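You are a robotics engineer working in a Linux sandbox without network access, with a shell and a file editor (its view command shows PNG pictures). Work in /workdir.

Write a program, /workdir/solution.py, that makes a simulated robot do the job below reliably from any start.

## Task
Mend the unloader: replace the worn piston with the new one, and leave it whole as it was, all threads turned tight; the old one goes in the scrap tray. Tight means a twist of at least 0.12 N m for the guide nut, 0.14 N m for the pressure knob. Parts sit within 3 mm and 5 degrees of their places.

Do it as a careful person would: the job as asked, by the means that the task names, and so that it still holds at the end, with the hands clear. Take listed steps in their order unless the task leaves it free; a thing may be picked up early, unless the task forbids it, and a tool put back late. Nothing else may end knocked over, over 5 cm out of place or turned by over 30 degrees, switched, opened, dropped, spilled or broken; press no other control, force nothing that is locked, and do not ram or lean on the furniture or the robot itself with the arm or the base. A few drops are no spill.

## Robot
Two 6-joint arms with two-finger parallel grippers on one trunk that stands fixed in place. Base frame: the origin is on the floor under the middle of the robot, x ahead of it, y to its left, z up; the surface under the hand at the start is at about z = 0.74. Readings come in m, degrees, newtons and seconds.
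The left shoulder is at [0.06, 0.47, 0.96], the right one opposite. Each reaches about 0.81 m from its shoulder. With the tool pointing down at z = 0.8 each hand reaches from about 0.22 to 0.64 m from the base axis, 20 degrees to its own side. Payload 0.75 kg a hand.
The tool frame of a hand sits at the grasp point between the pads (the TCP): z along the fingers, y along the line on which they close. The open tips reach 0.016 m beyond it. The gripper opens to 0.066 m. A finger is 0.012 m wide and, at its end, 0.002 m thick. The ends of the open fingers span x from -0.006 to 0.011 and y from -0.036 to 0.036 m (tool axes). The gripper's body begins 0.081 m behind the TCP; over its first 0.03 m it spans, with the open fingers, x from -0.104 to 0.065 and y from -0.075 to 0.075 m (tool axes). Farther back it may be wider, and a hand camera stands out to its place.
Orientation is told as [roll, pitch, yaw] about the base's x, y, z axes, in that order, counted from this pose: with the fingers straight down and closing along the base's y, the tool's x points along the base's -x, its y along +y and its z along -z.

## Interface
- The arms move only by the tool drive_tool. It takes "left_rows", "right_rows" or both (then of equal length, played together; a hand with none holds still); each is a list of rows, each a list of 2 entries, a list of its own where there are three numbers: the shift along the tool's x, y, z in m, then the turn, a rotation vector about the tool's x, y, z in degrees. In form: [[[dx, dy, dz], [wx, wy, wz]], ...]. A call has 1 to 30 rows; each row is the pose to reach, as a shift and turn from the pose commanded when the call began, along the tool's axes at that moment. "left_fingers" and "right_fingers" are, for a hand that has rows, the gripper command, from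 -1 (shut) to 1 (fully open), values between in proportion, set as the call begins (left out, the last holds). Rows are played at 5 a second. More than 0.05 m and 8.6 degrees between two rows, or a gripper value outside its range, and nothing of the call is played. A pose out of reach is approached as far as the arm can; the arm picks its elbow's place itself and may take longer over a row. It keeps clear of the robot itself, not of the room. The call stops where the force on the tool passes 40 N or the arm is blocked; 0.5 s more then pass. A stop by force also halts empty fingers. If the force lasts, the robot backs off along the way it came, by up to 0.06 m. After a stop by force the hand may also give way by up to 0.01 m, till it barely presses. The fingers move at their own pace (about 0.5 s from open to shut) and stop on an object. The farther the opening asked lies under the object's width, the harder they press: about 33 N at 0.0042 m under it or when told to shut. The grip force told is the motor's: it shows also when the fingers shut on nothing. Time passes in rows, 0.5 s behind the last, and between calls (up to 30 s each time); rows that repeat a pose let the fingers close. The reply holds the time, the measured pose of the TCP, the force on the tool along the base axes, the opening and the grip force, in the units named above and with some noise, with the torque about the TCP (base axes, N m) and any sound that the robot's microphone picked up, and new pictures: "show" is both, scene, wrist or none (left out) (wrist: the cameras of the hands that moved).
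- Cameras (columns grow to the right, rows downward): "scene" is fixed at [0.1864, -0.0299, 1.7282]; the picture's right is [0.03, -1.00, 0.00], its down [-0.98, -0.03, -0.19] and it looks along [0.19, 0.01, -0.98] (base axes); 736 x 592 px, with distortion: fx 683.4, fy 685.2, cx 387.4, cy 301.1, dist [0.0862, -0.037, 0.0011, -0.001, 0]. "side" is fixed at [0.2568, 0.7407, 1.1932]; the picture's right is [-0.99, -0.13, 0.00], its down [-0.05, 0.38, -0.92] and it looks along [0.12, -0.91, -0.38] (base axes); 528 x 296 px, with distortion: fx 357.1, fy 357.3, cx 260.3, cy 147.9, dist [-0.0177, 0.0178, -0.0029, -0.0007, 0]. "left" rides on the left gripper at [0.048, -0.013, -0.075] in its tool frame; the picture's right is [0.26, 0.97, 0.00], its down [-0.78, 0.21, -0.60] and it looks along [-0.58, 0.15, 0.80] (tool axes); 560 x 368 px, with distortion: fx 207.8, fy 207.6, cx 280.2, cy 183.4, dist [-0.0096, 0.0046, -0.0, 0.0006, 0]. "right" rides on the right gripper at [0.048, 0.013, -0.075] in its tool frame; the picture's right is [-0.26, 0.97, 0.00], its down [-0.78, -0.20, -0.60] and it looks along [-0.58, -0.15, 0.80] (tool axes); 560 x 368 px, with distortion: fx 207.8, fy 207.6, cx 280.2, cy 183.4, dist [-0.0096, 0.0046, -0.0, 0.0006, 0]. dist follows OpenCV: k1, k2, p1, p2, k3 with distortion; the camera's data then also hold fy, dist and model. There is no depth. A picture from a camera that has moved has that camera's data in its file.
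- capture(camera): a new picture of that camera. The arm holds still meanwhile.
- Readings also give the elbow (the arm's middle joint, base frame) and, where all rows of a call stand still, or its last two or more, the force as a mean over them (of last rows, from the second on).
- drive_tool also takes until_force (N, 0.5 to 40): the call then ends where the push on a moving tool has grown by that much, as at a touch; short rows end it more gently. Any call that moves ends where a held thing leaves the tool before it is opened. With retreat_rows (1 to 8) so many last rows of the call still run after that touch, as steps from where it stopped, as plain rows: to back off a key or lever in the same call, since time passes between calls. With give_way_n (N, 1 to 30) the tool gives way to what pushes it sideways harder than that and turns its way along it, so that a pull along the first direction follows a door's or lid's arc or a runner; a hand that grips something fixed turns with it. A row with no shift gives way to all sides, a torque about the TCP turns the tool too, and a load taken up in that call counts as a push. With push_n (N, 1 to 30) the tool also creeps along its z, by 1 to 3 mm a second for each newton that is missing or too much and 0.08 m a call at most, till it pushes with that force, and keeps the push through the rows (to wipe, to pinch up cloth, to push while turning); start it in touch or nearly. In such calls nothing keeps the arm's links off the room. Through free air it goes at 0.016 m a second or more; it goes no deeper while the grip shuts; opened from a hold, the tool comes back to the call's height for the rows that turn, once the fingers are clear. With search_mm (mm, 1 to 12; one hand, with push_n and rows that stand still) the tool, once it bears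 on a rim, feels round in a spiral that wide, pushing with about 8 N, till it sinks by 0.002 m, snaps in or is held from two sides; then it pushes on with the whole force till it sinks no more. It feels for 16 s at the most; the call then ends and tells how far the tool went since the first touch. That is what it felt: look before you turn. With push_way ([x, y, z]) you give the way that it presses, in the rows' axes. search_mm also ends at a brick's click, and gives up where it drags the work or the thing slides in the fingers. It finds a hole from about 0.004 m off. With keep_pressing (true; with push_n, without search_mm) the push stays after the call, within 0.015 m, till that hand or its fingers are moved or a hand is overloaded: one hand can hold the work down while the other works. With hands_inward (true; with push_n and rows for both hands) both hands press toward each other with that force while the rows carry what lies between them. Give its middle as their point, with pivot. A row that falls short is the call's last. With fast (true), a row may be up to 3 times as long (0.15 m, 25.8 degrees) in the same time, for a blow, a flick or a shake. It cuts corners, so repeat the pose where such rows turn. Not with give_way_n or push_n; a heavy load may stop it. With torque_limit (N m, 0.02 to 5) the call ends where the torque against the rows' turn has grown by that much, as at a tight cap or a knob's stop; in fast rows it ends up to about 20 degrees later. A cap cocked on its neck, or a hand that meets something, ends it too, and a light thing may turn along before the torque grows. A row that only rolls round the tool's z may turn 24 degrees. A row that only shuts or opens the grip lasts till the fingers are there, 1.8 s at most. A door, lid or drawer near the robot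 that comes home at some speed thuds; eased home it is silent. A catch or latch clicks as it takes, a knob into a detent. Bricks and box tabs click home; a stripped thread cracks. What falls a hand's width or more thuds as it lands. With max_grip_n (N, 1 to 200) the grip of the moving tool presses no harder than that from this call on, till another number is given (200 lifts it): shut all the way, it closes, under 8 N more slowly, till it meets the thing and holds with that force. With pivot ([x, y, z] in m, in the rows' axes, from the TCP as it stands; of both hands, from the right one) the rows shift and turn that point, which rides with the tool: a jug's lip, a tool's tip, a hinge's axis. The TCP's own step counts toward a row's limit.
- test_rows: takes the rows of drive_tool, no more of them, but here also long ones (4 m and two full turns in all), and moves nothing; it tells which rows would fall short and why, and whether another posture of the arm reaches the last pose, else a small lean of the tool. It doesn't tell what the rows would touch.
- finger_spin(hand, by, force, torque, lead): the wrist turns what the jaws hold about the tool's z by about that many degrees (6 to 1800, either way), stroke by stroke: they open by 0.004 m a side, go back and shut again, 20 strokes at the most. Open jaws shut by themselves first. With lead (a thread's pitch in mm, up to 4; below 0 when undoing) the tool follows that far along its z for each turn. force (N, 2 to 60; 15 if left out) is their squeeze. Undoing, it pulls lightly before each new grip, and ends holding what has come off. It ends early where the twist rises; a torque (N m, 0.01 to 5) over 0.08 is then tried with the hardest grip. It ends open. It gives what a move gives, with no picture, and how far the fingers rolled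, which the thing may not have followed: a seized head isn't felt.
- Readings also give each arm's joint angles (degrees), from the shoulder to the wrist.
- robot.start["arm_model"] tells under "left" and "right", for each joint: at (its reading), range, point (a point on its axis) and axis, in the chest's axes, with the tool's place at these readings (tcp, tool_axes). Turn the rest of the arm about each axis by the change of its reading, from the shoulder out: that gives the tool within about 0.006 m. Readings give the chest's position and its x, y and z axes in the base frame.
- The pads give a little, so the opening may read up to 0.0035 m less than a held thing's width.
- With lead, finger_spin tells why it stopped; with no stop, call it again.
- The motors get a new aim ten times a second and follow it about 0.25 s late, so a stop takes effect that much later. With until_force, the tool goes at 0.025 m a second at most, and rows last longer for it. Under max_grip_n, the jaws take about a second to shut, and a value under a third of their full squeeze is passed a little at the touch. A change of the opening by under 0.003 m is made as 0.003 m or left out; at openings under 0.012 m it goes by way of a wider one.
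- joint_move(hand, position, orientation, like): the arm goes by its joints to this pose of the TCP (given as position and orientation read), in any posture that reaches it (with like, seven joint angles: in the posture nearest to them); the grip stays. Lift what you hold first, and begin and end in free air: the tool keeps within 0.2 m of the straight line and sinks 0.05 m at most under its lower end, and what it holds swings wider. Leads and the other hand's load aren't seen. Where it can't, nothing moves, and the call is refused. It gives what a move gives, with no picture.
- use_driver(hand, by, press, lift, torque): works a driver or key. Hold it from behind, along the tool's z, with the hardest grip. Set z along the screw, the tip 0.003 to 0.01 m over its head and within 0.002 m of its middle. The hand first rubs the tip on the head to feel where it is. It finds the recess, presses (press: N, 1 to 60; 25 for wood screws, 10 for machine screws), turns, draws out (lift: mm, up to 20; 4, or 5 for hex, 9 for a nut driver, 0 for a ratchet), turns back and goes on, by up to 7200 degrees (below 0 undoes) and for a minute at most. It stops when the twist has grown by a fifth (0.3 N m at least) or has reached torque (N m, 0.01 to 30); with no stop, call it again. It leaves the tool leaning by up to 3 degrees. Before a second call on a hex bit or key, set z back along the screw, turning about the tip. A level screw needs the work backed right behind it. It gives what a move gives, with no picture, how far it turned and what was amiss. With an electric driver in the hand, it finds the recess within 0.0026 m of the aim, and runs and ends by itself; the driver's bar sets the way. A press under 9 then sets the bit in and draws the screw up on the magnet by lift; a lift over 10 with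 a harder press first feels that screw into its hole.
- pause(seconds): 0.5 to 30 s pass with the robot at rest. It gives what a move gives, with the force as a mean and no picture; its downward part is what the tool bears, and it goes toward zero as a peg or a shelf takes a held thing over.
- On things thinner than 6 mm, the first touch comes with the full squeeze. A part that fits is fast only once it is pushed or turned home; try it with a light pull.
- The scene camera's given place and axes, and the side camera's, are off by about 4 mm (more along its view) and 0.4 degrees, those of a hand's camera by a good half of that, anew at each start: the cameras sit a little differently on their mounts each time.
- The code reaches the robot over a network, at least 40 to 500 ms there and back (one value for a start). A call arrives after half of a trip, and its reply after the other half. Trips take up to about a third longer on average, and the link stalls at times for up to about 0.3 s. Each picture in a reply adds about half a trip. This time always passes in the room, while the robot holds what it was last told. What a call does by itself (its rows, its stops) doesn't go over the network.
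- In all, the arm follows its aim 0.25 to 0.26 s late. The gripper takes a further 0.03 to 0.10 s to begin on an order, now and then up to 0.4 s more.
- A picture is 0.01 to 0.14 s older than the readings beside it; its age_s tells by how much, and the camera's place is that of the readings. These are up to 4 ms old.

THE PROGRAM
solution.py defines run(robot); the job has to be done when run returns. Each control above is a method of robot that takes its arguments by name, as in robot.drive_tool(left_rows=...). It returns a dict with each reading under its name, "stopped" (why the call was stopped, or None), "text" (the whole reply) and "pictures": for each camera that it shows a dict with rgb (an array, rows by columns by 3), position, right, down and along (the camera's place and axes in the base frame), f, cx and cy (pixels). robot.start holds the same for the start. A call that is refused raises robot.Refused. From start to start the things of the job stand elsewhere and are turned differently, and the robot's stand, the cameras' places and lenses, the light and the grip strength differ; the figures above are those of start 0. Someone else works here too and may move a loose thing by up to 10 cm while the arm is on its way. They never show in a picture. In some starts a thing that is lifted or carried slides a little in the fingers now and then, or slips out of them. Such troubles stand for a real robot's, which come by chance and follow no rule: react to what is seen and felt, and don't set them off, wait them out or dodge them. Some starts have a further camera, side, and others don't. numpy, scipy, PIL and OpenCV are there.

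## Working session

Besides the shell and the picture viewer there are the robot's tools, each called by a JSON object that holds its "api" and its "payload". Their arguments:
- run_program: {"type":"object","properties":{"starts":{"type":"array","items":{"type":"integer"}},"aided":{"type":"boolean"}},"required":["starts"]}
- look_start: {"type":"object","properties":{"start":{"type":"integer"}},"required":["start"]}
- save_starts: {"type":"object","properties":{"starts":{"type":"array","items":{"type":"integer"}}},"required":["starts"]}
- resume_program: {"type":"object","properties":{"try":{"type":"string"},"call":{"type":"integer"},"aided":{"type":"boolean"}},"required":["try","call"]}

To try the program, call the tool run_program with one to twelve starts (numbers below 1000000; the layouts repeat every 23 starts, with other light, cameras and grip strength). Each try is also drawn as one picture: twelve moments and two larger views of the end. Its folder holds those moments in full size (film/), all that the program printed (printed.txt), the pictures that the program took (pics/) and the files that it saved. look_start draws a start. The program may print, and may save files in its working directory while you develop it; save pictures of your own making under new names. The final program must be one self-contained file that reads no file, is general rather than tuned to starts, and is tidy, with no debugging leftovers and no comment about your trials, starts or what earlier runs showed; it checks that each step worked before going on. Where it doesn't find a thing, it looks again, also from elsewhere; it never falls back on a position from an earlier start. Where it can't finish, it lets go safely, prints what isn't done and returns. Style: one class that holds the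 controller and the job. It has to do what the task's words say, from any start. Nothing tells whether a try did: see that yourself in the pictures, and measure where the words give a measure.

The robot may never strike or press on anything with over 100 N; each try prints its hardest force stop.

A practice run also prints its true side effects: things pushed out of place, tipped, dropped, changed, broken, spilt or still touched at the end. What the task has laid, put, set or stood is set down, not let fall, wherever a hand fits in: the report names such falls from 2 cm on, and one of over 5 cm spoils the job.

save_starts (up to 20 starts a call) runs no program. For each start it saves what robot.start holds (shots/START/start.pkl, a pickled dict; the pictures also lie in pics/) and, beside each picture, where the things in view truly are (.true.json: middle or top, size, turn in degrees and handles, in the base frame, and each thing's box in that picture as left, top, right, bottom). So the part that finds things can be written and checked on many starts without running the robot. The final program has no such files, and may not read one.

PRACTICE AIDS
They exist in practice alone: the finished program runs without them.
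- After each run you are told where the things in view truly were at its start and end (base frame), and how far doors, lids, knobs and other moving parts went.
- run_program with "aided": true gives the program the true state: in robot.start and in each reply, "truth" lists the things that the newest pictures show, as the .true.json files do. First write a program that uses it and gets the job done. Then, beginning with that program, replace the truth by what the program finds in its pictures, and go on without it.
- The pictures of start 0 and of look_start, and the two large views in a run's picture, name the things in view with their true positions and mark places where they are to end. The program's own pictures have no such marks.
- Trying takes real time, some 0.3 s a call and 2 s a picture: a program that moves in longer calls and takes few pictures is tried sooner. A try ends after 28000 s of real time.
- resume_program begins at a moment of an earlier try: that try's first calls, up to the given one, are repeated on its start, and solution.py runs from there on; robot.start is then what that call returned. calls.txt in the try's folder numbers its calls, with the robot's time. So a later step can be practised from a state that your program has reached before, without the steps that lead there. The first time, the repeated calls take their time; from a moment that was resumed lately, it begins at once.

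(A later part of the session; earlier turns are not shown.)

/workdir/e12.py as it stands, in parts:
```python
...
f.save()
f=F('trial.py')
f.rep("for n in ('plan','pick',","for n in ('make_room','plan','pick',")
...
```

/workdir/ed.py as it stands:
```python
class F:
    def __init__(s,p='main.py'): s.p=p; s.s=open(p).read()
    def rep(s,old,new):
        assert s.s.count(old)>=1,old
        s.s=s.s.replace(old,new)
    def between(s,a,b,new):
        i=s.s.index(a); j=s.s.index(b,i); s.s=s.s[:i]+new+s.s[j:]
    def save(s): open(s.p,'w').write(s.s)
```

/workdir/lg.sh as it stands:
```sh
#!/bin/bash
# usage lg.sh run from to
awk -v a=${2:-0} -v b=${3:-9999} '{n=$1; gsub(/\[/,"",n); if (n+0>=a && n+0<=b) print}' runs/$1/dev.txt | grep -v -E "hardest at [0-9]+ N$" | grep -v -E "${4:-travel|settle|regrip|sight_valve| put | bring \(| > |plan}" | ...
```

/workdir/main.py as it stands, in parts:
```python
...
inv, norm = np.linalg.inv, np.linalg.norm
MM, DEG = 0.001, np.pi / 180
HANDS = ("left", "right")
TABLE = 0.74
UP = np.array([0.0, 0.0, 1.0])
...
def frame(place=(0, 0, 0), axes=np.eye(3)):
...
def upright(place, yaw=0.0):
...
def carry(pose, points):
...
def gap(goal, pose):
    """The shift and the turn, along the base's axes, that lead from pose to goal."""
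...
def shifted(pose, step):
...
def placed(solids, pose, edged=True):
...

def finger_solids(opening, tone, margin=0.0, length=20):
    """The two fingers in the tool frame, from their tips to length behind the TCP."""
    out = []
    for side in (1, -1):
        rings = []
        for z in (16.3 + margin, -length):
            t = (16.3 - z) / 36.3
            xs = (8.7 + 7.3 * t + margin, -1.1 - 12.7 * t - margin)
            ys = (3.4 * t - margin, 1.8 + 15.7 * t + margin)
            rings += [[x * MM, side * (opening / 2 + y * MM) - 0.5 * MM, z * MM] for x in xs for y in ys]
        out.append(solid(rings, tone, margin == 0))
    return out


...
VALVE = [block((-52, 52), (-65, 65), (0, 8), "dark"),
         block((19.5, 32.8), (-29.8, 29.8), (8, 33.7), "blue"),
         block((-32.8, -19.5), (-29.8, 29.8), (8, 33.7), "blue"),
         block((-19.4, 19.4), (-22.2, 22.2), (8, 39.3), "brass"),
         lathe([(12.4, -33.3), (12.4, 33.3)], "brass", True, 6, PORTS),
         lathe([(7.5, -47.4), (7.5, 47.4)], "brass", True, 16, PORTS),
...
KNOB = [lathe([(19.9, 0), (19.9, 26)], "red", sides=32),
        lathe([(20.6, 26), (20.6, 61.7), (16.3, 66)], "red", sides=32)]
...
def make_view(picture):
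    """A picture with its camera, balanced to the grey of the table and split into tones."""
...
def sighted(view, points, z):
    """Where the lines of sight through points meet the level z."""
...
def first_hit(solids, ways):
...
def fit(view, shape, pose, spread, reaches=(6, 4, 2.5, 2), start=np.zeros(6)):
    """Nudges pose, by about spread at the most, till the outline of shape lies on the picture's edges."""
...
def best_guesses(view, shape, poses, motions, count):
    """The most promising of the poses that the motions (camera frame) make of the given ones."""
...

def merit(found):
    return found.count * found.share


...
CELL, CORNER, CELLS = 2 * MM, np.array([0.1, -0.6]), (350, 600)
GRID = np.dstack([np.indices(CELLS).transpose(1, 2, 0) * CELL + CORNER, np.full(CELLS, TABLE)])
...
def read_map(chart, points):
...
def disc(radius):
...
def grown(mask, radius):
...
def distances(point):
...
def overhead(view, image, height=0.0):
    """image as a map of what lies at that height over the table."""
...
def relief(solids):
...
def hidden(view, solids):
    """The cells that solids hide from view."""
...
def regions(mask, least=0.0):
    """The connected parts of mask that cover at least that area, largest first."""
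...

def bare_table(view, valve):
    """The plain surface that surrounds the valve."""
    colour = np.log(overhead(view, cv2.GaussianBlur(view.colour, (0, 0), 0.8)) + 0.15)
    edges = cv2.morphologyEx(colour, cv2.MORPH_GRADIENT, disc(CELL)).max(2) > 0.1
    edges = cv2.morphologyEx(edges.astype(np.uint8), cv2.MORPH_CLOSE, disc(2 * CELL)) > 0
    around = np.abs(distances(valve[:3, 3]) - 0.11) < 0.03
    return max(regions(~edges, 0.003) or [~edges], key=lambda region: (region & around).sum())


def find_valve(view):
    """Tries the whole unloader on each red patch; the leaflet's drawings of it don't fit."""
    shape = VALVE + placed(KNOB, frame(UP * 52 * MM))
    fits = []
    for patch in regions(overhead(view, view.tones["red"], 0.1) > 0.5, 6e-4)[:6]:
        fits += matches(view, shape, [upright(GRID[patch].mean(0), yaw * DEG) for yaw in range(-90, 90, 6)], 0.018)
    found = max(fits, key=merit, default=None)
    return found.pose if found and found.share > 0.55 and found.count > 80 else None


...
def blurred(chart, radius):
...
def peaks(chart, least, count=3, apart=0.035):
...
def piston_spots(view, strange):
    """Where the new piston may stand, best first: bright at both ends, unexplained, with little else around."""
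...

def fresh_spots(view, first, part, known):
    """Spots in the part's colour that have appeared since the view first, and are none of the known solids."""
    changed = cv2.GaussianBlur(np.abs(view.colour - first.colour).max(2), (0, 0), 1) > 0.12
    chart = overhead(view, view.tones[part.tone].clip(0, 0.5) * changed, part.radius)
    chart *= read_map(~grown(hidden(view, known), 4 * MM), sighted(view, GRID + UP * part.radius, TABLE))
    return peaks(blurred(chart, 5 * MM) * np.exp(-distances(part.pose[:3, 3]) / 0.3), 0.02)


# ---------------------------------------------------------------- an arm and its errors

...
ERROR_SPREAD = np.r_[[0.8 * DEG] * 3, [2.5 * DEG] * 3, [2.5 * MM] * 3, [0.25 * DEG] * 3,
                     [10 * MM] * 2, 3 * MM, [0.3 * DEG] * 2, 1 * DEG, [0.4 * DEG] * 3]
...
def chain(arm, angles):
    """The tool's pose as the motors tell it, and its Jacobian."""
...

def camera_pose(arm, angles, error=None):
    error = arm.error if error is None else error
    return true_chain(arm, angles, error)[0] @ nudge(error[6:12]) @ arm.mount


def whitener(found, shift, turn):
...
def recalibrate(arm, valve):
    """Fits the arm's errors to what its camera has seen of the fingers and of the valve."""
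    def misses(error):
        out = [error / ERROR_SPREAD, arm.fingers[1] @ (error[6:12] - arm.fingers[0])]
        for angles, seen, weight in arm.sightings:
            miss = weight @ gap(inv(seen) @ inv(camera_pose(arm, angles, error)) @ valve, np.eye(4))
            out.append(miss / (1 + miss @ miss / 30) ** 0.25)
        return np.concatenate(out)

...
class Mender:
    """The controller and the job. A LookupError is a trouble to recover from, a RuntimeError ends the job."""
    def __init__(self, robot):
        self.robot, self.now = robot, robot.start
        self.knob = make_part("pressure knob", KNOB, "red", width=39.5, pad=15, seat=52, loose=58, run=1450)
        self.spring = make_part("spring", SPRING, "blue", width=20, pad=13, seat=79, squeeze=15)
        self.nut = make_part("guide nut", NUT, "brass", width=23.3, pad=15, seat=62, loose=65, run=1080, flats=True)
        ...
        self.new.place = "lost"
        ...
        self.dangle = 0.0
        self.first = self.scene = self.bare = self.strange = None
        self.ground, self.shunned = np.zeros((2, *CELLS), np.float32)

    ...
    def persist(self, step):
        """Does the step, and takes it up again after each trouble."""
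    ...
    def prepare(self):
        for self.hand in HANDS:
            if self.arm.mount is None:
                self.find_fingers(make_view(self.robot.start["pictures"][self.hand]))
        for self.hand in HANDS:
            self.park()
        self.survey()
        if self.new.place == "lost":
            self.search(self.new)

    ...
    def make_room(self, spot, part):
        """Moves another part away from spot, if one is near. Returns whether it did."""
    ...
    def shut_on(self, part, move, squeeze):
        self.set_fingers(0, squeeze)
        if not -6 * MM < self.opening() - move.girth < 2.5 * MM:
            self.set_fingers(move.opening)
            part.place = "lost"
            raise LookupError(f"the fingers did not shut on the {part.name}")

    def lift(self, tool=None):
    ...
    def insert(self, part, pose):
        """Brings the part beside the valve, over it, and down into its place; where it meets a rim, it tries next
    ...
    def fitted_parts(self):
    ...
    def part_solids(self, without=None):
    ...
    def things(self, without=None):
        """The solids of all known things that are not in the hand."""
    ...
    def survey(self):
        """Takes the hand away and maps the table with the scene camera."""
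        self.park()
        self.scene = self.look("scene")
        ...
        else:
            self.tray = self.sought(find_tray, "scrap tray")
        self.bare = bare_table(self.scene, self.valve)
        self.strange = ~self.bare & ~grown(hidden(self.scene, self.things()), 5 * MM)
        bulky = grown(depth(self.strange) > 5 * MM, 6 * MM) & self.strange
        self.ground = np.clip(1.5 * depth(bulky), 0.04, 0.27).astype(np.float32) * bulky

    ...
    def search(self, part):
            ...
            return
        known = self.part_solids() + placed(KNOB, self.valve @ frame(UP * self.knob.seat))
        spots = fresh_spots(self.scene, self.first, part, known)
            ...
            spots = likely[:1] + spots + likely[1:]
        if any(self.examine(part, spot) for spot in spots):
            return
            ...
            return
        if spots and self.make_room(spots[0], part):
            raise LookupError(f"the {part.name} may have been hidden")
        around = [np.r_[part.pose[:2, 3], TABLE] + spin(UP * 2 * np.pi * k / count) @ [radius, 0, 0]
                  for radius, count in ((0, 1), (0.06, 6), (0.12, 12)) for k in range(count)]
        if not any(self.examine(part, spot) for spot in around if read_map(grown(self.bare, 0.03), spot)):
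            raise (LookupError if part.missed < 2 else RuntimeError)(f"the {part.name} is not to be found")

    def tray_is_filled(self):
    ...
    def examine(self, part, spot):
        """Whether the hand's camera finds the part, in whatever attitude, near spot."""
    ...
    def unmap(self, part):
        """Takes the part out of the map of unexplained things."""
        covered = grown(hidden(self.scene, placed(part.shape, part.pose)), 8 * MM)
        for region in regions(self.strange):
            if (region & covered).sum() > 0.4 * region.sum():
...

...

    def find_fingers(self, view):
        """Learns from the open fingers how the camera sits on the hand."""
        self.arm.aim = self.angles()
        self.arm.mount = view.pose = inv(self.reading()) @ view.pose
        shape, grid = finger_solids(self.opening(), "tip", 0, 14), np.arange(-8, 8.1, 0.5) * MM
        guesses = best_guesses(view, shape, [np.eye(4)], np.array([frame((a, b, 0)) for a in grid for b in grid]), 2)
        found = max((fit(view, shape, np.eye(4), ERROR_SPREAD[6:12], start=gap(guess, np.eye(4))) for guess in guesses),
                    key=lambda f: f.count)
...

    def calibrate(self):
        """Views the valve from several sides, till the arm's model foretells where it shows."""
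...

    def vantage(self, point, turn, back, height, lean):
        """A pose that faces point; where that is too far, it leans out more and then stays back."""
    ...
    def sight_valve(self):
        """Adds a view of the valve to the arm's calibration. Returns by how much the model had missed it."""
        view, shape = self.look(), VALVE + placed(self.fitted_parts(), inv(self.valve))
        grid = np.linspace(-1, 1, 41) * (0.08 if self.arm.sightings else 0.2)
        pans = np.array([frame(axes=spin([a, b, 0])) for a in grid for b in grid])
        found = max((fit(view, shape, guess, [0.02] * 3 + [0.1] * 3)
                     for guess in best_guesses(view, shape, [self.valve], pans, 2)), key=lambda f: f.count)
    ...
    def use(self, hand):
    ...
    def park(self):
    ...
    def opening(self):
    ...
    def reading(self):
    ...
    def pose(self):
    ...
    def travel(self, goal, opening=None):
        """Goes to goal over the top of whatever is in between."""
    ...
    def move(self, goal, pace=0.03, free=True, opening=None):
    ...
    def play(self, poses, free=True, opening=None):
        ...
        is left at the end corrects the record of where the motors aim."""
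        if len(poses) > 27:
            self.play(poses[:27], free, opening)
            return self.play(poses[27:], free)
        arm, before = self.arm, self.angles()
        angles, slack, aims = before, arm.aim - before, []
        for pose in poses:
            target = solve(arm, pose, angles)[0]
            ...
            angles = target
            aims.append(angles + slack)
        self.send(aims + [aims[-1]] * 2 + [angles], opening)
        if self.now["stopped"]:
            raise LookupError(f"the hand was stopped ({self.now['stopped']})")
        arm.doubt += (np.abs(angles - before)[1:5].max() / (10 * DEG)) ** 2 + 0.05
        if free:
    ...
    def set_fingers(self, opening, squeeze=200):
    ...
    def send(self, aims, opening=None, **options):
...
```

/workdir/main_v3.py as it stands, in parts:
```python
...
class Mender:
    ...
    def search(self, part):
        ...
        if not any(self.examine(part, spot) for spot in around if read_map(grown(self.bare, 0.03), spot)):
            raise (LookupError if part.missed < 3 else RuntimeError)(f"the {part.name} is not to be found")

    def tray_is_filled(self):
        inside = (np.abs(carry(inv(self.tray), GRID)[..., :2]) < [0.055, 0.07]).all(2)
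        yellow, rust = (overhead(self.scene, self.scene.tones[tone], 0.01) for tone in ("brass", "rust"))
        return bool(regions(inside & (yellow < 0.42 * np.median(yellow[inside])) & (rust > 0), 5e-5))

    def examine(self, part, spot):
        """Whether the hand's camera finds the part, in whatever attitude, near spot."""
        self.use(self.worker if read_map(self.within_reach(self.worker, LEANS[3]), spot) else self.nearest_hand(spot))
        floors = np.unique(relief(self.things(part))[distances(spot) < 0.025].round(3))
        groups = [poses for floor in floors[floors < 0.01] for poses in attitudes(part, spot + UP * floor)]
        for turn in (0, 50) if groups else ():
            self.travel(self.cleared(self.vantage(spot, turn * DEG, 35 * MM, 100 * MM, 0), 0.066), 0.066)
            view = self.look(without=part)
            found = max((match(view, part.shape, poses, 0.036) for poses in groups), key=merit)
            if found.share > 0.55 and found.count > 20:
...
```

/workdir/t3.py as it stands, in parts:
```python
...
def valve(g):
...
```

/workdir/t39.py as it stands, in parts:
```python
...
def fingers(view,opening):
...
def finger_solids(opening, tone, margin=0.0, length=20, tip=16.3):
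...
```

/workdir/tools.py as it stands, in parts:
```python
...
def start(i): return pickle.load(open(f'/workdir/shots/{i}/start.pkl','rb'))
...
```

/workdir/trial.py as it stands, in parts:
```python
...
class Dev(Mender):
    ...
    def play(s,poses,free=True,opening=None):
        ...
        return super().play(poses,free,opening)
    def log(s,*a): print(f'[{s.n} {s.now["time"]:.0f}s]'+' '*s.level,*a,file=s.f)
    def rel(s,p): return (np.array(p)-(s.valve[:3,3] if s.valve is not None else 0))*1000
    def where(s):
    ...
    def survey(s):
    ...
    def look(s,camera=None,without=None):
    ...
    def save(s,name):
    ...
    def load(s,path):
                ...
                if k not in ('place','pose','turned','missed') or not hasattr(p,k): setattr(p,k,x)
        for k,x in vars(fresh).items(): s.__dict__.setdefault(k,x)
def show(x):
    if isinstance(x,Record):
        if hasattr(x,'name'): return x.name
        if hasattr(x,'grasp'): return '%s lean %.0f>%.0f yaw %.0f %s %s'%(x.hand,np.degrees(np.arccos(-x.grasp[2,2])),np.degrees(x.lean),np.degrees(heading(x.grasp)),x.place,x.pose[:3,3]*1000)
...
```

{"api": "save_starts", "payload": {"starts": [360,361,362,363,364,365,366,367,368,369,370,371,372,373,374,375,376,377,378,379]}}

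```text
shots/360: start.pkl, pics/000_scene.true.json, pics/000_right.true.json, pics/000_left.true.json, pics/000_side.true.json
shots/361: start.pkl, pics/000_scene.true.json, pics/000_right.true.json, pics/000_left.true.json, pics/000_side.true.json
shots/362: start.pkl, pics/000_scene.true.json, pics/000_right.true.json, pics/000_left.true.json, pics/000_side.true.json
shots/363: start.pkl, pics/000_scene.true.json, pics/000_right.true.json, pics/000_left.true.json, pics/000_side.true.json
shots/364: start.pkl, pics/000_scene.true.json, pics/000_right.true.json, pics/000_left.true.json, pics/000_side.true.json
shots/365: start.pkl, pics/000_scene.true.json, pics/000_right.true.json, pics/000_left.true.json, pics/000_side.true.json
shots/366: start.pkl, pics/000_scene.true.json, pics/000_right.true.json, pics/000_left.true.json, pics/000_side.true.json
shots/367: start.pkl, pics/000_scene.true.json, pics/000_right.true.json, pics/000_left.true.json, pics/000_side.true.json
shots/368: start.pkl, pics/000_scene.true.json, pics/000_right.true.json, pics/000_left.true.json, pics/000_side.true.json
shots/369: start.pkl, pics/000_scene.true.json, pics/000_right.true.json, pics/000_left.true.json, pics/000_side.true.json
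shots/370: start.pkl, pics/000_scene.true.json, pics/000_right.true.json, pics/000_left.true.json, pics/000_side.true.json
shots/371: start.pkl, pics/000_scene.true.json, pics/000_right.true.json, pics/000_left.true.json, pics/000_side.true.json
shots/372: start.pkl, pics/000_scene.true.json, pics/000_right.true.json, pics/000_left.true.json, pics/000_side.true.json
shots/373: start.pkl, pics/000_scene.true.json, pics/000_right.true.json, pics/000_left.true.json, pics/000_side.true.json
shots/374: start.pkl, pics/000_scene.true.json, pics/000_right.true.json, pics/000_left.true.json, pics/000_side.true.json
shots/375: start.pkl, pics/000_scene.true.json, pics/000_right.true.json, pics/000_left.true.json, pics/000_side.true.json
shots/376: start.pkl, pics/000_scene.true.json, pics/000_right.true.json, pics/000_left.true.json, pics/000_side.true.json
shots/377: start.pkl, pics/000_scene.true.json, pics/000_right.true.json, pics/000_left.true.json, pics/000_side.true.json
shots/378: start.pkl, pics/000_scene.true.json, pics/000_right.true.json, pics/000_left.true.json, pics/000_side.true.json
shots/379: start.pkl, pics/000_scene.true.json, pics/000_right.true.json, pics/000_left.true.json, pics/000_side.true.json
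```

{"api": "save_starts", "payload": {"starts": [380,381,382,383,384,385,386,387,388,389,390,391,392,393,394,395,396,397,398,399]}}

```text
shots/380: start.pkl, pics/000_scene.true.json, pics/000_right.true.json, pics/000_left.true.json, pics/000_side.true.json
shots/381: start.pkl, pics/000_scene.true.json, pics/000_right.true.json, pics/000_left.true.json, pics/000_side.true.json
shots/382: start.pkl, pics/000_scene.true.json, pics/000_right.true.json, pics/000_left.true.json, pics/000_side.true.json
shots/383: start.pkl, pics/000_scene.true.json, pics/000_right.true.json, pics/000_left.true.json, pics/000_side.true.json
shots/384: start.pkl, pics/000_scene.true.json, pics/000_right.true.json, pics/000_left.true.json, pics/000_side.true.json
shots/385: start.pkl, pics/000_scene.true.json, pics/000_right.true.json, pics/000_left.true.json, pics/000_side.true.json
shots/386: start.pkl, pics/000_scene.true.json, pics/000_right.true.json, pics/000_left.true.json, pics/000_side.true.json
shots/387: start.pkl, pics/000_scene.true.json, pics/000_right.true.json, pics/000_left.true.json, pics/000_side.true.json
shots/388: start.pkl, pics/000_scene.true.json, pics/000_right.true.json, pics/000_left.true.json, pics/000_side.true.json
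shots/389: start.pkl, pics/000_scene.true.json, pics/000_right.true.json, pics/000_left.true.json, pics/000_side.true.json
shots/390: start.pkl, pics/000_scene.true.json, pics/000_right.true.json, pics/000_left.true.json, pics/000_side.true.json
shots/391: start.pkl, pics/000_scene.true.json, pics/000_right.true.json, pics/000_left.true.json, pics/000_side.true.json
shots/392: start.pkl, pics/000_scene.true.json, pics/000_right.true.json, pics/000_left.true.json, pics/000_side.true.json
shots/393: start.pkl, pics/000_scene.true.json, pics/000_right.true.json, pics/000_left.true.json, pics/000_side.true.json
shots/394: start.pkl, pics/000_scene.true.json, pics/000_right.true.json, pics/000_left.true.json, pics/000_side.true.json
shots/395: start.pkl, pics/000_scene.true.json, pics/000_right.true.json, pics/000_left.true.json, pics/000_side.true.json
shots/396: start.pkl, pics/000_scene.true.json, pics/000_right.true.json, pics/000_left.true.json, pics/000_side.true.json
shots/397: start.pkl, pics/000_scene.true.json, pics/000_right.true.json, pics/000_left.true.json, pics/000_side.true.json
shots/398: start.pkl, pics/000_scene.true.json, pics/000_right.true.json, pics/000_left.true.json, pics/000_side.true.json
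shots/399: start.pkl, pics/000_scene.true.json, pics/000_right.true.json, pics/000_left.true.json, pics/000_side.true.json
```

```bash
cd /workdir && python t34.py | head -24; python t39.py | head -20
```

```text
152 [2.54e+02 5.30e-01 5.90e-01 1.41e+02 0.00e+00 1.35e+02 1.00e-02 1.19e+02
 5.00e-02]
6 [1.52e+02 3.00e-02 8.00e-02 1.25e+02 2.00e-02 1.33e+02 2.00e-02 1.19e+02
 1.00e-02]
331 [1.28e+02 2.00e-02 8.00e-02 1.35e+02 4.00e-02 1.00e+02 0.00e+00 1.09e+02
 1.00e-02]
391 [1.53e+02 4.00e-02 8.00e-02 1.16e+02 0.00e+00 1.04e+02 0.00e+00 1.33e+02
 8.00e-02]
396 [1.52e+02 1.00e-02 8.00e-02 1.47e+02 8.00e-02 1.38e+02 1.00e-02 1.30e+02
 8.00e-02]
312 [1.21e+02 0.00e+00 8.00e-02 1.43e+02 6.00e-02 1.26e+02 0.00e+00 1.32e+02
 9.00e-02]
382 [1.42e+02 0.00e+00 7.00e-02 1.35e+02 2.00e-02 1.39e+02 9.00e-02 1.25e+02
 6.00e-02]
324 [1.43e+02 1.00e-02 7.00e-02 1.38e+02 2.00e-02 1.43e+02 7.00e-02 1.44e+02
 7.00e-02]
311 [1.37e+02 2.00e-02 7.00e-02 1.08e+02 0.00e+00 1.09e+02 0.00e+00 9.70e+01
 0.00e+00]
121 [1.43e+02 0.00e+00 7.00e-02 1.40e+02 7.00e-02 1.30e+02 5.00e-02 1.01e+02
 0.00e+00]
354 [1.29e+02 0.00e+00 7.00e-02 1.42e+02 5.00e-02 1.31e+02 1.00e-01 1.16e+02
 1.00e-02]
378 [1.54e+02 1.00e-02 6.00e-02 1.22e+02 0.00e+00 1.12e+02 0.00e+00 1.16e+02
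 4.00e-02]
33.2930166721344
26 right 104 0.73 [ 2.8  0.1 -2.2  0.1  0.1 -0.2] runner-up 0.66 before 121 0.47 [ 2.8  0.1 -2.3  0.1  0.2 -0.2]Traceback (most recent call last):
  File "/workdir/t39.py", line 32, in <module>
    best=max(res[n,h],key=lambda o:o[1]-.1*abs(o[2][5]))
             ~~~^^^^^
KeyError: (300, 'left')
```

```bash
cd /workdir && cat > e13.py <<'E'
from ed import F
f=F()
f.rep('''def finger_solids(opening, tone, margin=0.0, length=20):
    """The two fingers in the tool frame, from their tips to length behind the TCP."""
    out = []
    for side in (1, -1):
        rings = []
        for z in (16.3 + margin, -length):''','''def finger_solids(opening, tone, margin, back, front=16.3):
    """The two fingers in the tool frame, from back behind the TCP to front beyond it."""
    out = []
    for side in (1, -1):
        rings = []
        for z in (front + margin, -back):''')
f.rep('''def merit(found):''','''def fit_fingers(view, opening):
    """Fits the open fingers in a view whose pose is given in the tool frame."""
    shape = finger_solids(opening, "tip", 0, 14) + finger_solids(opening, "finger", 0.5, 30, -13)
    grid = np.arange(-9, 9.1, 0.75) * MM
    slides = np.array([frame((a, b, 0)) for a in grid for b in grid])
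    fits = [fit(view, shape, np.eye(4), [2.5 * MM] * 3 + [1e-5] * 3, start=gap(guess, np.eye(4)))
            for z in range(-8, 9, 4) for guess in best_guesses(view, shape, [frame(UP * z * MM)], slides, 1)]
    return fit(view, shape, np.eye(4), ERROR_SPREAD[6:12], (2.5, 2), max(fits, key=lambda found: found.share).x)


def merit(found):''')
f.between('    def find_fingers(self, view):','    def calibrate(self):','''    def find_fingers(self, view):
        """Learns from the open fingers how the camera sits on the hand. The clearest view counts."""
        found = fit_fingers(Record(**{**vars(view), "pose": self.arm.mount, "cover": []}), self.opening())
        if self.arm.fingers is None or found.share > self.arm.fingers.share:
            self.arm.fingers = Record(error=-found.x, weight=whitener(found, 0.3 * MM, 0.2 * DEG), share=found.share)

''')
f.rep('arm.fingers[1] @ (error[6:12] - arm.fingers[0])','arm.fingers.weight @ (error[6:12] - arm.fingers.error)')
f.rep('''            if self.arm.mount is None:
                self.find_fingers(make_view(self.robot.start["pictures"][self.hand]))
''','''            if self.arm.mount is None:
                view = make_view(self.robot.start["pictures"][self.hand])
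                self.arm.aim, self.arm.mount = self.angles(), inv(self.reading()) @ view.pose
                self.find_fingers(view)
                recalibrate(self.arm, np.eye(4))
''')
f.rep('''        view, shape = self.look(), VALVE + placed(self.fitted_parts(), inv(self.valve))
''','''        view, shape = self.look(), VALVE + placed(self.fitted_parts(), inv(self.valve))
        if self.arm.fingers.share < 0.9:
            self.find_fingers(view)
''')
# too wide on the valve
f.rep('''        self.set_fingers(0, squeeze)
        if not -6 * MM < self.opening() - move.girth < 2.5 * MM:
            self.set_fingers(move.opening)
            part.place = "lost"
            raise LookupError(f"the fingers did not shut on the {part.name}")
''','''        """Shuts the fingers and checks their opening. On the valve, too wide means that they are too low."""
        self.set_fingers(0, squeeze)
        excess = self.opening() - move.girth
        if -6 * MM < excess < 2.5 * MM:
            return
        self.set_fingers(move.opening)
        if excess > 0 and part.place == "valve":
            part.pose = shifted(part.pose, UP * 3 * MM)
        else:
            part.place = "lost"
        raise LookupError(f"the fingers did not shut on the {part.name}")
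''')
# maps
f.between('def bare_table(view, valve):','def find_valve(view):','''def edge_map(view):
    colour = np.log(overhead(view, cv2.GaussianBlur(view.colour, (0, 0), 0.8)) + 0.15)
    return cv2.morphologyEx(colour, cv2.MORPH_GRADIENT, disc(CELL)).max(2) > 0.1


def glare_map(view):
    return overhead(view, view.rgb.min(2)) > 245


def in_sight(view, solids):
    """The cells that a hand's camera shows from near enough, past its fingers and the solids."""
    points = carry(inv(view.pose), GRID.reshape(-1, 3))
    free = ((first_hit(view.cover, points) < 0) & (points[:, 2] > 0) & (norm(points, axis=1) < 0.65)).reshape(CELLS)
    free &= overhead(view, np.ones(view.rgb.shape[:2], np.float32)) > 0.99
    return ~grown(~free | hidden(view, solids), 8 * MM)


def bare_table(edges, valve):
    """The plain surface that surrounds the valve."""
    edges = cv2.morphologyEx(edges.astype(np.uint8), cv2.MORPH_CLOSE, disc(2 * CELL)) > 0
    around = np.abs(distances(valve[:3, 3]) - 0.11) < 0.03
    return max(regions(~edges, 0.003) or [~edges], key=lambda region: (region & around).sum())


''')
f.between('def fresh_spots(view, first, part, known):','# ---------------------------------------------------------------- an arm','''def tint_map(view, part, allowed, pixels=1):
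    """How strongly the part's colour shows over the allowed cells, in the given pixels."""
    level = min(part.radius, 10 * MM)
    chart = overhead(view, view.tones[part.tone].clip(0, 0.5) * pixels, level)
    return blurred(chart * read_map(allowed, sighted(view, GRID + UP * level, TABLE)), 5 * MM)


def changes(view, first):
    return cv2.GaussianBlur(np.abs(view.colour - first.colour).max(2), (0, 0), 1) > 0.12


''')
f.rep('''        self.bare = bare_table(self.scene, self.valve)
        self.strange = ~self.bare & ~grown(hidden(self.scene, self.things()), 5 * MM)
''','''        self.overviews = []
        self.map_table()
        dazzled = glare_map(self.scene)[distances(self.valve[:3, 3]) < 0.2].mean() > 0.3
        if dazzled or any(part.missed for part in self.parts):
            self.overviews = [self.overview(hand) for hand in HANDS]
            self.park()
            self.map_table()

    def overview(self, hand):
        """A view of the table from high over the hand's side of it."""
        self.use(hand)
        self.travel(self.vantage(self.valve[:3, 3], 0, 0.18, 0.27, 0), 0.066)
        view = self.look()
        view.cover = placed(finger_solids(self.opening(), "finger", 5, 70), inv(view.pose) @ view.tool)
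        return view

    def map_table(self):
        """Tells bare table from unexplained things. Overviews fill in where the scene picture is washed out."""
        edges = edge_map(self.scene)
        if self.overviews:
            sights = [in_sight(view, self.things()) for view in self.overviews]
            shown = np.any([sight & edge_map(view) for sight, view in zip(sights, self.overviews)], 0)
            edges |= glare_map(self.scene) & (shown | ~np.any(sights, 0))
        self.bare = bare_table(edges, self.valve)
        self.strange = ~self.bare & ~grown(hidden(self.scene, self.things()), 5 * MM)
''')
f.rep('''        """Takes the hand away and maps the table with the scene camera."""''','''        """Takes the hand away and maps the table: with the scene camera, and with the hands' if that won't do."""''')
f.rep('''        self.first = self.scene = self.bare = self.strange = None
''','''        self.first = self.scene = self.overviews = self.bare = self.strange = None
''')
f.between('''        known = self.part_solids() + placed(KNOB''','''        if any(self.examine(part, spot) for spot in spots):''','''        spots = self.likely_spots(part)
''')
f.rep('''        if spots and self.make_room(spots[0], part):
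            raise LookupError(f"the {part.name} may have been hidden")
''','''        if part.missed < 2 or spots and self.make_room(spots[0], part):
            raise LookupError(f"the {part.name} may have been hidden")
''')
f.rep('''(LookupError if part.missed < 2 else RuntimeError)(f"the {part.name} is not to be found")
''','''(LookupError if part.missed < 3 else RuntimeError)(f"the {part.name} is not to be found")

    def likely_spots(self, part):
        """Where the latest survey shows the part's colour, or something like the new piston; best first."""
        known = self.part_solids() + placed(KNOB, self.valve @ frame(UP * self.knob.seat))
        near = np.exp(-distances(part.pose[:3, 3]) / 0.3)
        allowed = ~grown(hidden(self.scene, known), 4 * MM)
        spots = peaks(near * tint_map(self.scene, part, allowed, changes(self.scene, self.first)), 0.02)
        if part is self.new:
            likely = piston_spots(self.scene, self.strange)
            spots = likely[:1] + spots + likely[1:]
        if self.overviews:
            chart = np.max([tint_map(view, part, in_sight(view, self.things())) for view in self.overviews], 0)
            spots = peaks(near * chart * blurred(self.bare, 25 * MM) ** 2, 0.005) + spots
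        return spots
''')
f.rep('''        covered = grown(hidden(self.scene, placed(part.shape, part.pose)), 8 * MM)
''','''        solids = placed(part.shape, part.pose)
        covered = grown(np.any([hidden(view, solids) for view in [self.scene] + self.overviews], 0), 8 * MM)
''')
# rows
f.rep('''        if len(poses) > 27:
            self.play(poses[:27], free, opening)
            return self.play(poses[27:], free)
        arm, before = self.arm, self.angles()
        angles, slack, aims = before, arm.aim - before, []
''','''        arm, before = self.arm, self.angles()
        angles, slack, aims = before, arm.aim - before, [arm.aim]
''')
f.rep('''            aims.append(angles + slack)
        self.send(aims + [aims[-1]] * 2 + [angles], opening)
        if self.now["stopped"]:
            raise LookupError(f"the hand was stopped ({self.now['stopped']})")
''','''            aims += even_steps(arm, aims[-1], angles + slack)
        aims = aims[1:] + [aims[-1]] * 2 + [angles]
        for call in np.array_split(aims, (len(aims) + 29) // 30):
            self.send(call, opening)
            if self.now["stopped"]:
                raise LookupError(f"the hand was stopped ({self.now['stopped']})")
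''')
f.rep('''def camera_pose(arm''','''def even_steps(arm, start, goal):
    """Joint angles that lead from start to goal in steps that a row can take."""
    way = gap(chain(arm, goal)[0], chain(arm, start)[0])
    if norm(way[:3]) < 0.048 and norm(way[3:]) < 8.4 * DEG:
        return [goal]
    return even_steps(arm, start, (start + goal) / 2) + even_steps(arm, (start + goal) / 2, goal)


def camera_pose(arm''')
f.save()
f=F('trial.py')
f.rep("    def log(s,*a)","""    def set_fingers(s,opening,squeeze=200):
        super().set_fingers(opening,squeeze)
        if opening==0: s.log('shut %.1f/%.0fN z %.1f'%(s.opening()*1000,s.now[s.hand+'_grip_force'],s.rel(s.pose()[:3,3])[2]))
    def overview(s,hand):
        v=super().overview(hand); s.log('overview',s.where()); return v
    def map_table(s):
        super().map_table()
        if s.overviews: s.save('map')
    def log(s,*a)""")
f.rep("        for k,x in vars(fresh).items(): s.__dict__.setdefault(k,x)","""        for k,x in vars(fresh).items(): s.__dict__.setdefault(k,x)
        s.overviews=s.overviews or []
        for a in s.arms.values():
            if isinstance(a.fingers,tuple): a.fingers=Record(error=a.fingers[0],weight=a.fingers[1],share=.8)""")
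f.save()
E
python e13.py && python -c "import trial" && cat > solution.py <<'E'
import sys
sys.path.insert(0,'/workdir')
import trial
def run(robot):
    s=trial.Dev(robot)
    s.persist(s.prepare)
    if not s.overviews:
        s.new.missed=1; s.new.place='lost'; s.survey()
    print(s.new.place,s.new.pose[:3,3],[a.error[14]*1000 for a in s.arms.values()],[a.fingers.share for a in s.arms.values()])
E
```

```text
(no output)
```

{"api": "run_program", "payload": {"starts": [152,147,159,148], "aided": true}}

```text
start 152: the program crashed; ended at 735 s after 309 calls; force stops 0; side effects: none; picture: runs/047_start152/film.png
truly, at the start (base frame, m): new piston middle [0.284, -0.103, 0.772], turned 59.0 degrees; pressure knob middle [0.44, 0.08, 0.825], turned -90.0 degrees; scrap tray top [0.414, 0.28, 0.744], turned -88.0 degrees; piston collar middle [0.38, -0.085, 0.747], turned -90.0 degrees; brush strip middle [0.41, -0.262, 0.758], turned 0.0 degrees; brush strip middle [0.41, -0.312, 0.758], turned 0.0 degrees; brush strip middle [0.41, -0.362, 0.758], turned 0.0 degrees; scrap tray middle [0.414, 0.28, 0.753], turned -88.0 degrees; leaflet middle [0.659, 0.008, 0.873], turned -106.0 degrees; brush strip middle [0.41, -0.412, 0.758], turned 0.0 degrees
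truly, at the end (base frame, m): new piston middle [0.284, -0.103, 0.772], turned 59.0 degrees; pressure knob middle [0.44, 0.08, 0.825], turned -90.0 degrees; scrap tray top [0.414, 0.28, 0.744], turned -88.0 degrees; leaflet middle [0.659, 0.008, 0.873], turned -106.0 degrees; piston collar middle [0.38, -0.085, 0.747], turned -90.0 degrees; scrap tray middle [0.414, 0.28, 0.753], turned -88.0 degrees; brush strip middle [0.41, -0.412, 0.758], turned 0.0 degrees; brush strip middle [0.41, -0.262, 0.758], turned 0.0 degrees; brush strip middle [0.41, -0.362, 0.758], turned 0.0 degrees; brush strip middle [0.41, -0.312, 0.758], turned 0.0 degrees
Trouble: the new piston may have been hidden.
Trouble: the new piston is not to be found.
Traceback (most recent call last):
  File "solution.py", line 6, in run
    s.persist(s.prepare)
    ~~~~~~~~~^^^^^^^^^^^
  File "/workdir/main.py", line 809, in persist
    self.recover()
    ~~~~~~~~~~~~^^
  File "/workdir/main.py", line 860, in recover
    self.search(part)
    ~~~~~~~~~~~^^^^^^
  File "/workdir/trial.py", line 101, in g
    try: r=f(s,*a,**k)
           ~^^^^^^^^^^
  File "/workdir/main.py", line 1307, in search
    raise (LookupError if part.missed < 3 else RuntimeError)(f"the {part.name} is not to be found")
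RuntimeError: the new piston is not to be found

start 147: the program ran to its end; ended at 90 s after 37 calls; force stops 0; side effects: none; picture: runs/047_start147/film.png
truly, at the start (base frame, m): new piston middle [0.298, -0.027, 0.772], turned 83.0 degrees; pressure knob middle [0.44, -0.07, 0.825], turned -90.0 degrees; scrap tray top [0.365, 0.103, 0.744], turned -87.0 degrees; scrap tray middle [0.365, 0.103, 0.753], turned -87.0 degrees; piston collar middle [0.38, -0.235, 0.747], turned -90.0 degrees; brush strip middle [0.41, -0.412, 0.758], turned 0.0 degrees
truly, at the end (base frame, m): new piston middle [0.298, -0.027, 0.772], turned 83.0 degrees; pressure knob middle [0.44, -0.07, 0.825], turned -90.0 degrees; scrap tray top [0.365, 0.103, 0.744], turned -87.0 degrees; brush strip middle [0.41, -0.412, 0.758], turned 0.0 degrees; brush strip middle [0.41, -0.462, 0.758], turned 0.0 degrees; brush strip middle [0.41, -0.512, 0.758], turned 0.0 degrees; brush strip middle [0.41, -0.562, 0.758], turned 0.0 degrees; piston collar middle [0.38, -0.235, 0.747], turned -90.0 degrees; scrap tray middle [0.365, 0.103, 0.753], turned -87.0 degrees
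lost [ 0.3 -0.   0.7] [np.float64(-1.1431685603780104), np.float64(0.19790864769870645)] [np.float64(0.910958904109589), np.float64(0.9682539682539683)]

start 159: the program ran to its end; ended at 93 s after 37 calls; force stops 0; side effects: none; picture: runs/047_start159/film.png
truly, at the start (base frame, m): new piston middle [0.357, 0.105, 0.772], turned -93.0 degrees; pressure knob middle [0.49, 0.08, 0.825], turned -90.0 degrees; scrap tray top [0.437, 0.274, 0.744], turned -91.0 degrees; scrap tray middle [0.437, 0.274, 0.753], turned -91.0 degrees; piston collar middle [0.43, -0.085, 0.747], turned -90.0 degrees; brush strip middle [0.46, -0.262, 0.758], turned 0.0 degrees; brush strip middle [0.46, -0.312, 0.758], turned 0.0 degrees
truly, at the end (base frame, m): new piston middle [0.357, 0.105, 0.772], turned -93.0 degrees; pressure knob middle [0.49, 0.08, 0.825], turned -90.0 degrees; scrap tray top [0.437, 0.274, 0.744], turned -91.0 degrees; brush strip middle [0.46, -0.412, 0.758], turned 0.0 degrees; brush strip middle [0.46, -0.362, 0.758], turned 0.0 degrees; brush strip middle [0.46, -0.312, 0.758], turned 0.0 degrees; scrap tray middle [0.437, 0.274, 0.753], turned -91.0 degrees; brush strip middle [0.46, -0.262, 0.758], turned 0.0 degrees
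lost [0.3 0.1 0.7] [np.float64(0.6018303664564393), np.float64(-1.875020465627785)] [np.float64(1.0), np.float64(0.9407407407407408)]

start 148: the program ran to its end; ended at 92 s after 35 calls; force stops 0; side effects: none; picture: runs/047_start148/film.png
truly, at the start (base frame, m): new piston middle [0.493, -0.006, 0.772], turned -130.0 degrees; pressure knob middle [0.49, 0.13, 0.825], turned -90.0 degrees; scrap tray top [0.359, 0.293, 0.744], turned -93.0 degrees; scrap tray middle [0.359, 0.293, 0.753], turned -93.0 degrees; piston collar middle [0.43, -0.035, 0.747], turned -90.0 degrees; brush strip middle [0.46, -0.212, 0.758], turned 0.0 degrees; brush strip middle [0.46, -0.262, 0.758], turned 0.0 degrees
truly, at the end (base frame, m): new piston middle [0.493, -0.006, 0.772], turned -130.0 degrees; pressure knob middle [0.49, 0.13, 0.825], turned -90.0 degrees; scrap tray top [0.359, 0.293, 0.744], turned -93.0 degrees; scrap tray middle [0.359, 0.293, 0.753], turned -93.0 degrees; brush strip middle [0.46, -0.362, 0.758], turned 0.0 degrees; brush strip middle [0.46, -0.312, 0.758], turned 0.0 degrees; brush strip middle [0.46, -0.262, 0.758], turned 0.0 degrees; brush strip middle [0.46, -0.212, 0.758], turned 0.0 degrees
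lost [ 0.5 -0.   0.7] [np.float64(0.2880149229411423), np.float64(0.7853241524059571)] [np.float64(0.948905109489051), np.float64(0.937007874015748)]
```

```bash
cd /workdir && cat > t40.py <<'E'
import sys,glob,pickle
from main import *
import main
np.set_printoptions(precision=3,suppress=True,linewidth=200)
def state(run,k=0,pat='map'):
    s=Mender.__new__(Mender); s.__dict__.update(pickle.load(open(sorted(glob.glob(f'runs/{run}/state_*{pat}*'))[k],'rb'))); return s
if __name__=='__main__':
    s=state(sys.argv[1]); s.new.place='lost'; s.new.pose=s.valve; s.map_table()
    print(np.array(s.likely_spots(s.new)))
    top=np.hstack([v.rgb for v in s.overviews])
    ims=[]
    for v in s.overviews:
        o=overhead(v,v.rgb); o[~in_sight(v,s.things())]//=3; ims.append(o[::-1,::-1][:,20:580])
    o=overhead(s.scene,s.scene.rgb); o[s.strange]=o[s.strange]//2+np.uint8([120,0,0])
    chart = np.max([tint_map(view, s.new, in_sight(view, s.things())) for view in s.overviews], 0); print(chart.max())
    c=np.dstack([(chart*4000).clip(0,255)]*3).astype(np.uint8)
    cv2.imwrite('v/a.jpg',np.vstack([top,np.hstack(ims),np.hstack([o[::-1,::-1][:,20:580],c[::-1,::-1][:,20:580]])])[...,::-1])
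E
python t40.py 047_start152; ./lg.sh 047_start152 0 60 "settle|sight_valve" 150 | head -40
```

```text
[[ 0.554  0.21   0.74 ]
 [ 0.434 -0.032  0.74 ]
 [ 0.55   0.276  0.74 ]
 [ 0.476 -0.266  0.74 ]
 [ 0.48  -0.32   0.74 ]
 [ 0.622  0.214  0.74 ]]
0.04444884
[1 3s] travel (1) tcp [ 280.4 419.5 1050.1] yaw -0 open 65.9/0N Fz 4
[2 8s] travel (1) tcp [ 278.3 -420.6 1048.8] yaw -0 open 65.9/0N Fz -1
[4 16s] travel (1) tcp [-44.1 44.5 175.4] yaw -46 open 65.9/0N Fz -1
[6 21s] travel (1) tcp [-48.8 0.8 158.3] yaw -1 open 65.9/0N Fz -1
[8 26s] travel (1) tcp [ 1.3 50.3 159. ] yaw -90 open 65.9/0N Fz -0
[10 30s] travel (1) tcp [-54.6 56.8 124.8] yaw -46 open 65.9/0N Fz -0
[12 34s] travel (1) tcp [ -1.1 -0.3 148.5] yaw -46 open 65.9/0N Fz -0
[14 38s] travel (1) tcp [-125.9 129.9 274.3] yaw -45 open 65.9/0N Fz -0
[15 38s] overview tcp [-125.9 129.9 274.3] yaw -45 open 65.9/0N Fz -0
[16 43s] travel (1) tcp [-164.8 340.5 308.5] yaw -0 open 65.9/0N Fz -2
[17 49s] travel (1) tcp [-31.9 -50. 176.3] yaw 55 open 65.9/0N Fz 2
[19 53s] travel (1) tcp [ 6.7 -48.5 158.5] yaw 98 open 65.9/0N Fz -1
[21 59s] travel (1) tcp [-48.2 -8.8 159.4] yaw 11 open 65.9/0N Fz 3
[23 63s] travel (1) tcp [-45.9 -65.6 124.1] yaw 55 open 65.9/0N Fz -1
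[25 66s] travel (1) tcp [ 0.8 -0.4 150.5] yaw 55 open 65.9/0N Fz -2
[29 74s] travel (3) tcp [ 35.5 -48.4 150.7] yaw 124 open 65.9/0N Fz 1
[31 80s] travel (1) tcp [-104. -148.5 269.8] yaw 55 open 65.9/0N Fz -2
[32 80s] overview tcp [-104. -148.5 269.8] yaw 55 open 65.9/0N Fz -2
[33 85s] travel (1) tcp [-164.8 -498.3 308.6] yaw 0 open 65.9/0N Fz -1
[33 85s] survey tray [-25. 198.5] true [-26. 200.] ya new [-156. -183.] yaw 59.0 tilt 0 z [ 0. 64.]
[34 90s] travel (1) tcp [ 76.7 150.3 95. ] yaw -28 open 65.9/0N Fz 0
[36 94s] travel (1) tcp [111.5 131.7 99. ] yaw 22 open 65.9/0N Fz 1
[37 94s] examine (4) = False est [ 0. 0. 40.] yaw 0 tilt 0.0 true [-156. -183.] yaw 59.0 tilt 0 z [ 0. 64.]
[39 102s] travel (2) tcp [-30.5 -81.1 99.6] yaw -54 open 65.9/0N Fz 0
[41 106s] travel (1) tcp [ -9. -109.4 98.4] yaw -4 open 65.9/0N Fz -1
[42 106s] examine (5) = False est [ 0. 0. 40.] yaw 0 tilt 0.0 true [-156. -183.] yaw 59.0 tilt 0 z [ 0. 64.]
[44 114s] travel (2) tcp [ 73.2 210.7 99. ] yaw -21 open 65.9/0N Fz -0
[46 118s] travel (1) tcp [106. 195.7 100.5] yaw 28 open 65.9/0N Fz -1
[47 118s] examine (5) = False est [ 0. 0. 40.] yaw 0 tilt 0.0 true [-156. -183.] yaw 59.0 tilt 0 z [ 0. 64.]
[48 124s] travel (1) tcp [-166.6 341.7 309. ] yaw 0 open 65.9/0N Fz 2
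[51 131s] travel (3) tcp [ 0.1 -358. 100.8] yaw 26 open 65.9/0N Fz 0
[53 136s] travel (1) tcp [ 31.1 -344.1 100.4] yaw 76 open 65.9/0N Fz -1
[54 136s] examine (7) = False est [ 0. 0. 40.] yaw 0 tilt 0.0 true [-156. -183.] yaw 59.0 tilt 0 z [ 0. 64.]
[55 140s] travel (1) tcp [ 4.3 -409.1 99.1] yaw 19 open 65.9/0N Fz -1
[57 145s] travel (1) tcp [ 36.1 -397.2 99.9] yaw 70 open 65.9/0N Fz -1
[58 145s] examine (4) = False est [ 0. 0. 40.] yaw 0 tilt 0.0 true [-156. -183.] yaw 59.0 tilt 0 z [ 0. 64.]
[60 152s] travel (2) tcp [-166. -498.9 309.6] yaw -0 open 65.9/0N Fz 1
```

View /workdir/v/a.jpg

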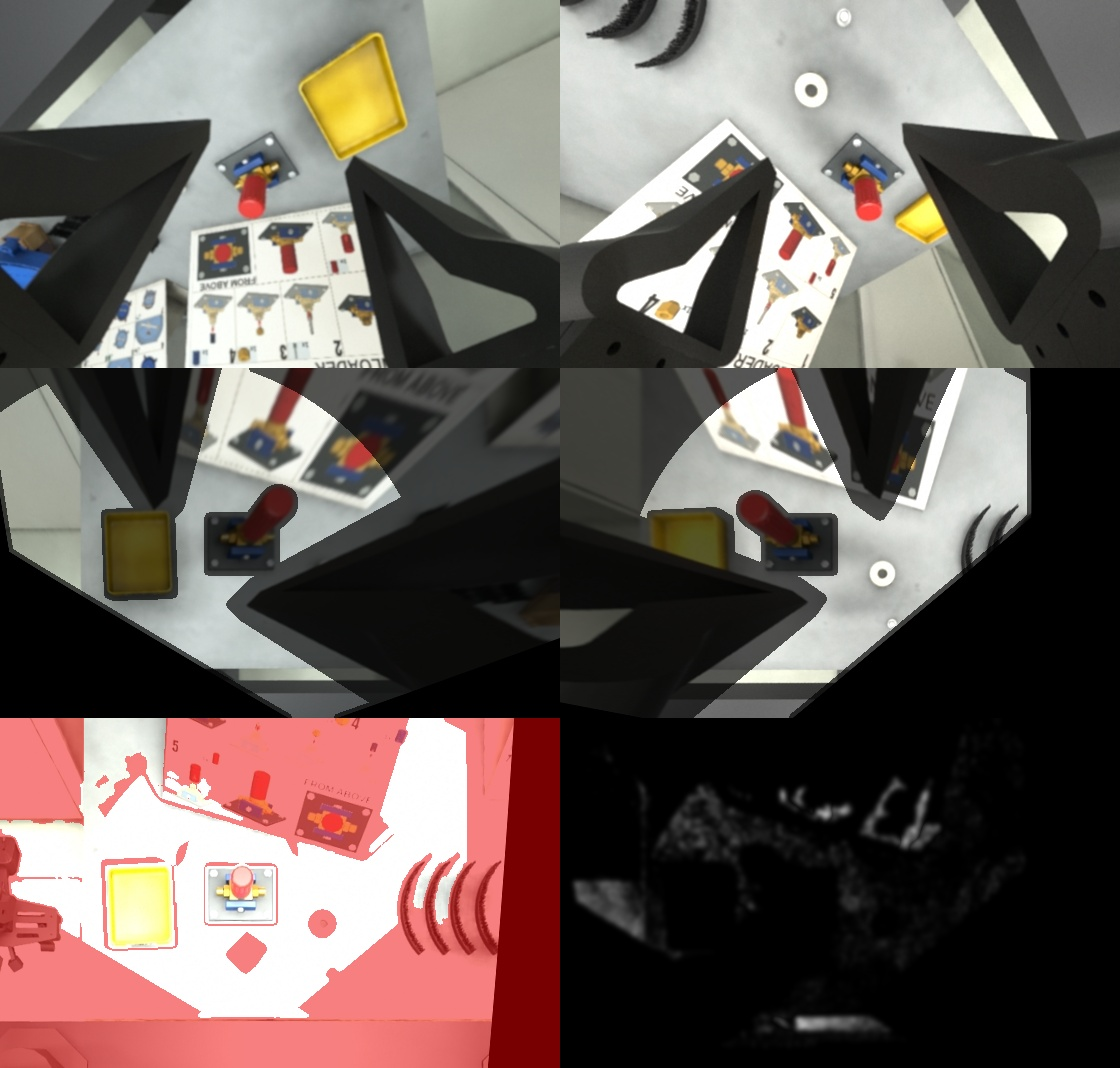

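```bash
cd /workdir && cat > t41.py <<'E'
from t40 import *
s=state('047_start152'); v0={h:v for h,v in zip(HANDS,s.overviews)}
def views(s,spec):
    out=[]
    for h in HANDS:
        s.hand=h
        for (x,dy,turn,back,height,lean) in spec:
            side=np.sign(s.arm.points[1][1]); p=s.valve[:3,3]+[x,side*dy,0]
            tool=s.vantage(p,turn*DEG*side,back,height,lean*DEG)
            w=Record(**vars(v0[h])); w.pose=tool@s.arm.mount; w.tool=tool; out.append(w)
    return out
ims=[]
for name,spec in dict(a=[(0,0,0,.18,.27,0),(-.1,.1,0,0,.27,-15)],b=[(0,0,0,.16,.27,0),(0,0,0,.16,.27,-25)],c=[(0,0,0,.16,.27,0),(0,0,40,.16,.27,-25)],d=[(0,0,-30,.18,.27,0),(0,0,30,.16,.27,-20)]).items():
    row=[];cov=[]
    for x,y in ((.44,-.07),(.44,.03),(.49,.13),(.49,-.02)):
        s.valve=upright([x,y,TABLE]); ws=views(s,spec); th=placed(VALVE+placed(KNOB,frame(UP*.052)),s.valve)
        n=np.sum([in_sight(w,th) for w in ws],0)
        need=(distances(s.valve[:3,3])<.3)&(GRID[...,0]>.22)&(GRID[...,0]<.66)&~grown(relief(th)>0,.012)
        cov.append(((n>0)[need].mean().round(3),min(w.tool[0,3] for w in ws).round(2)))
        im=np.dstack([n*60]*3).astype(np.uint8); im[need&(n==0)]=[0,0,255]; row.append(cv2.resize(im[::-1,::-1],None,fx=.5,fy=.5))
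    print(name,[(float(a),float(b)) for a,b in cov]); ims.append(np.hstack(row))
cv2.imwrite('v/a.jpg',np.vstack(ims))
E
python t41.py
```

```text
a [(0.96, 0.32), (0.965, 0.32), (0.912, 0.35), (0.95, 0.37)]
b [(0.983, 0.33), (0.994, 0.34), (0.91, 0.36), (0.987, 0.38)]
c [(0.984, 0.28), (0.975, 0.28), (0.989, 0.32), (0.997, 0.33)]
d [(0.999, 0.29), (0.995, 0.29), (0.972, 0.33), (1.0, 0.34)]
```

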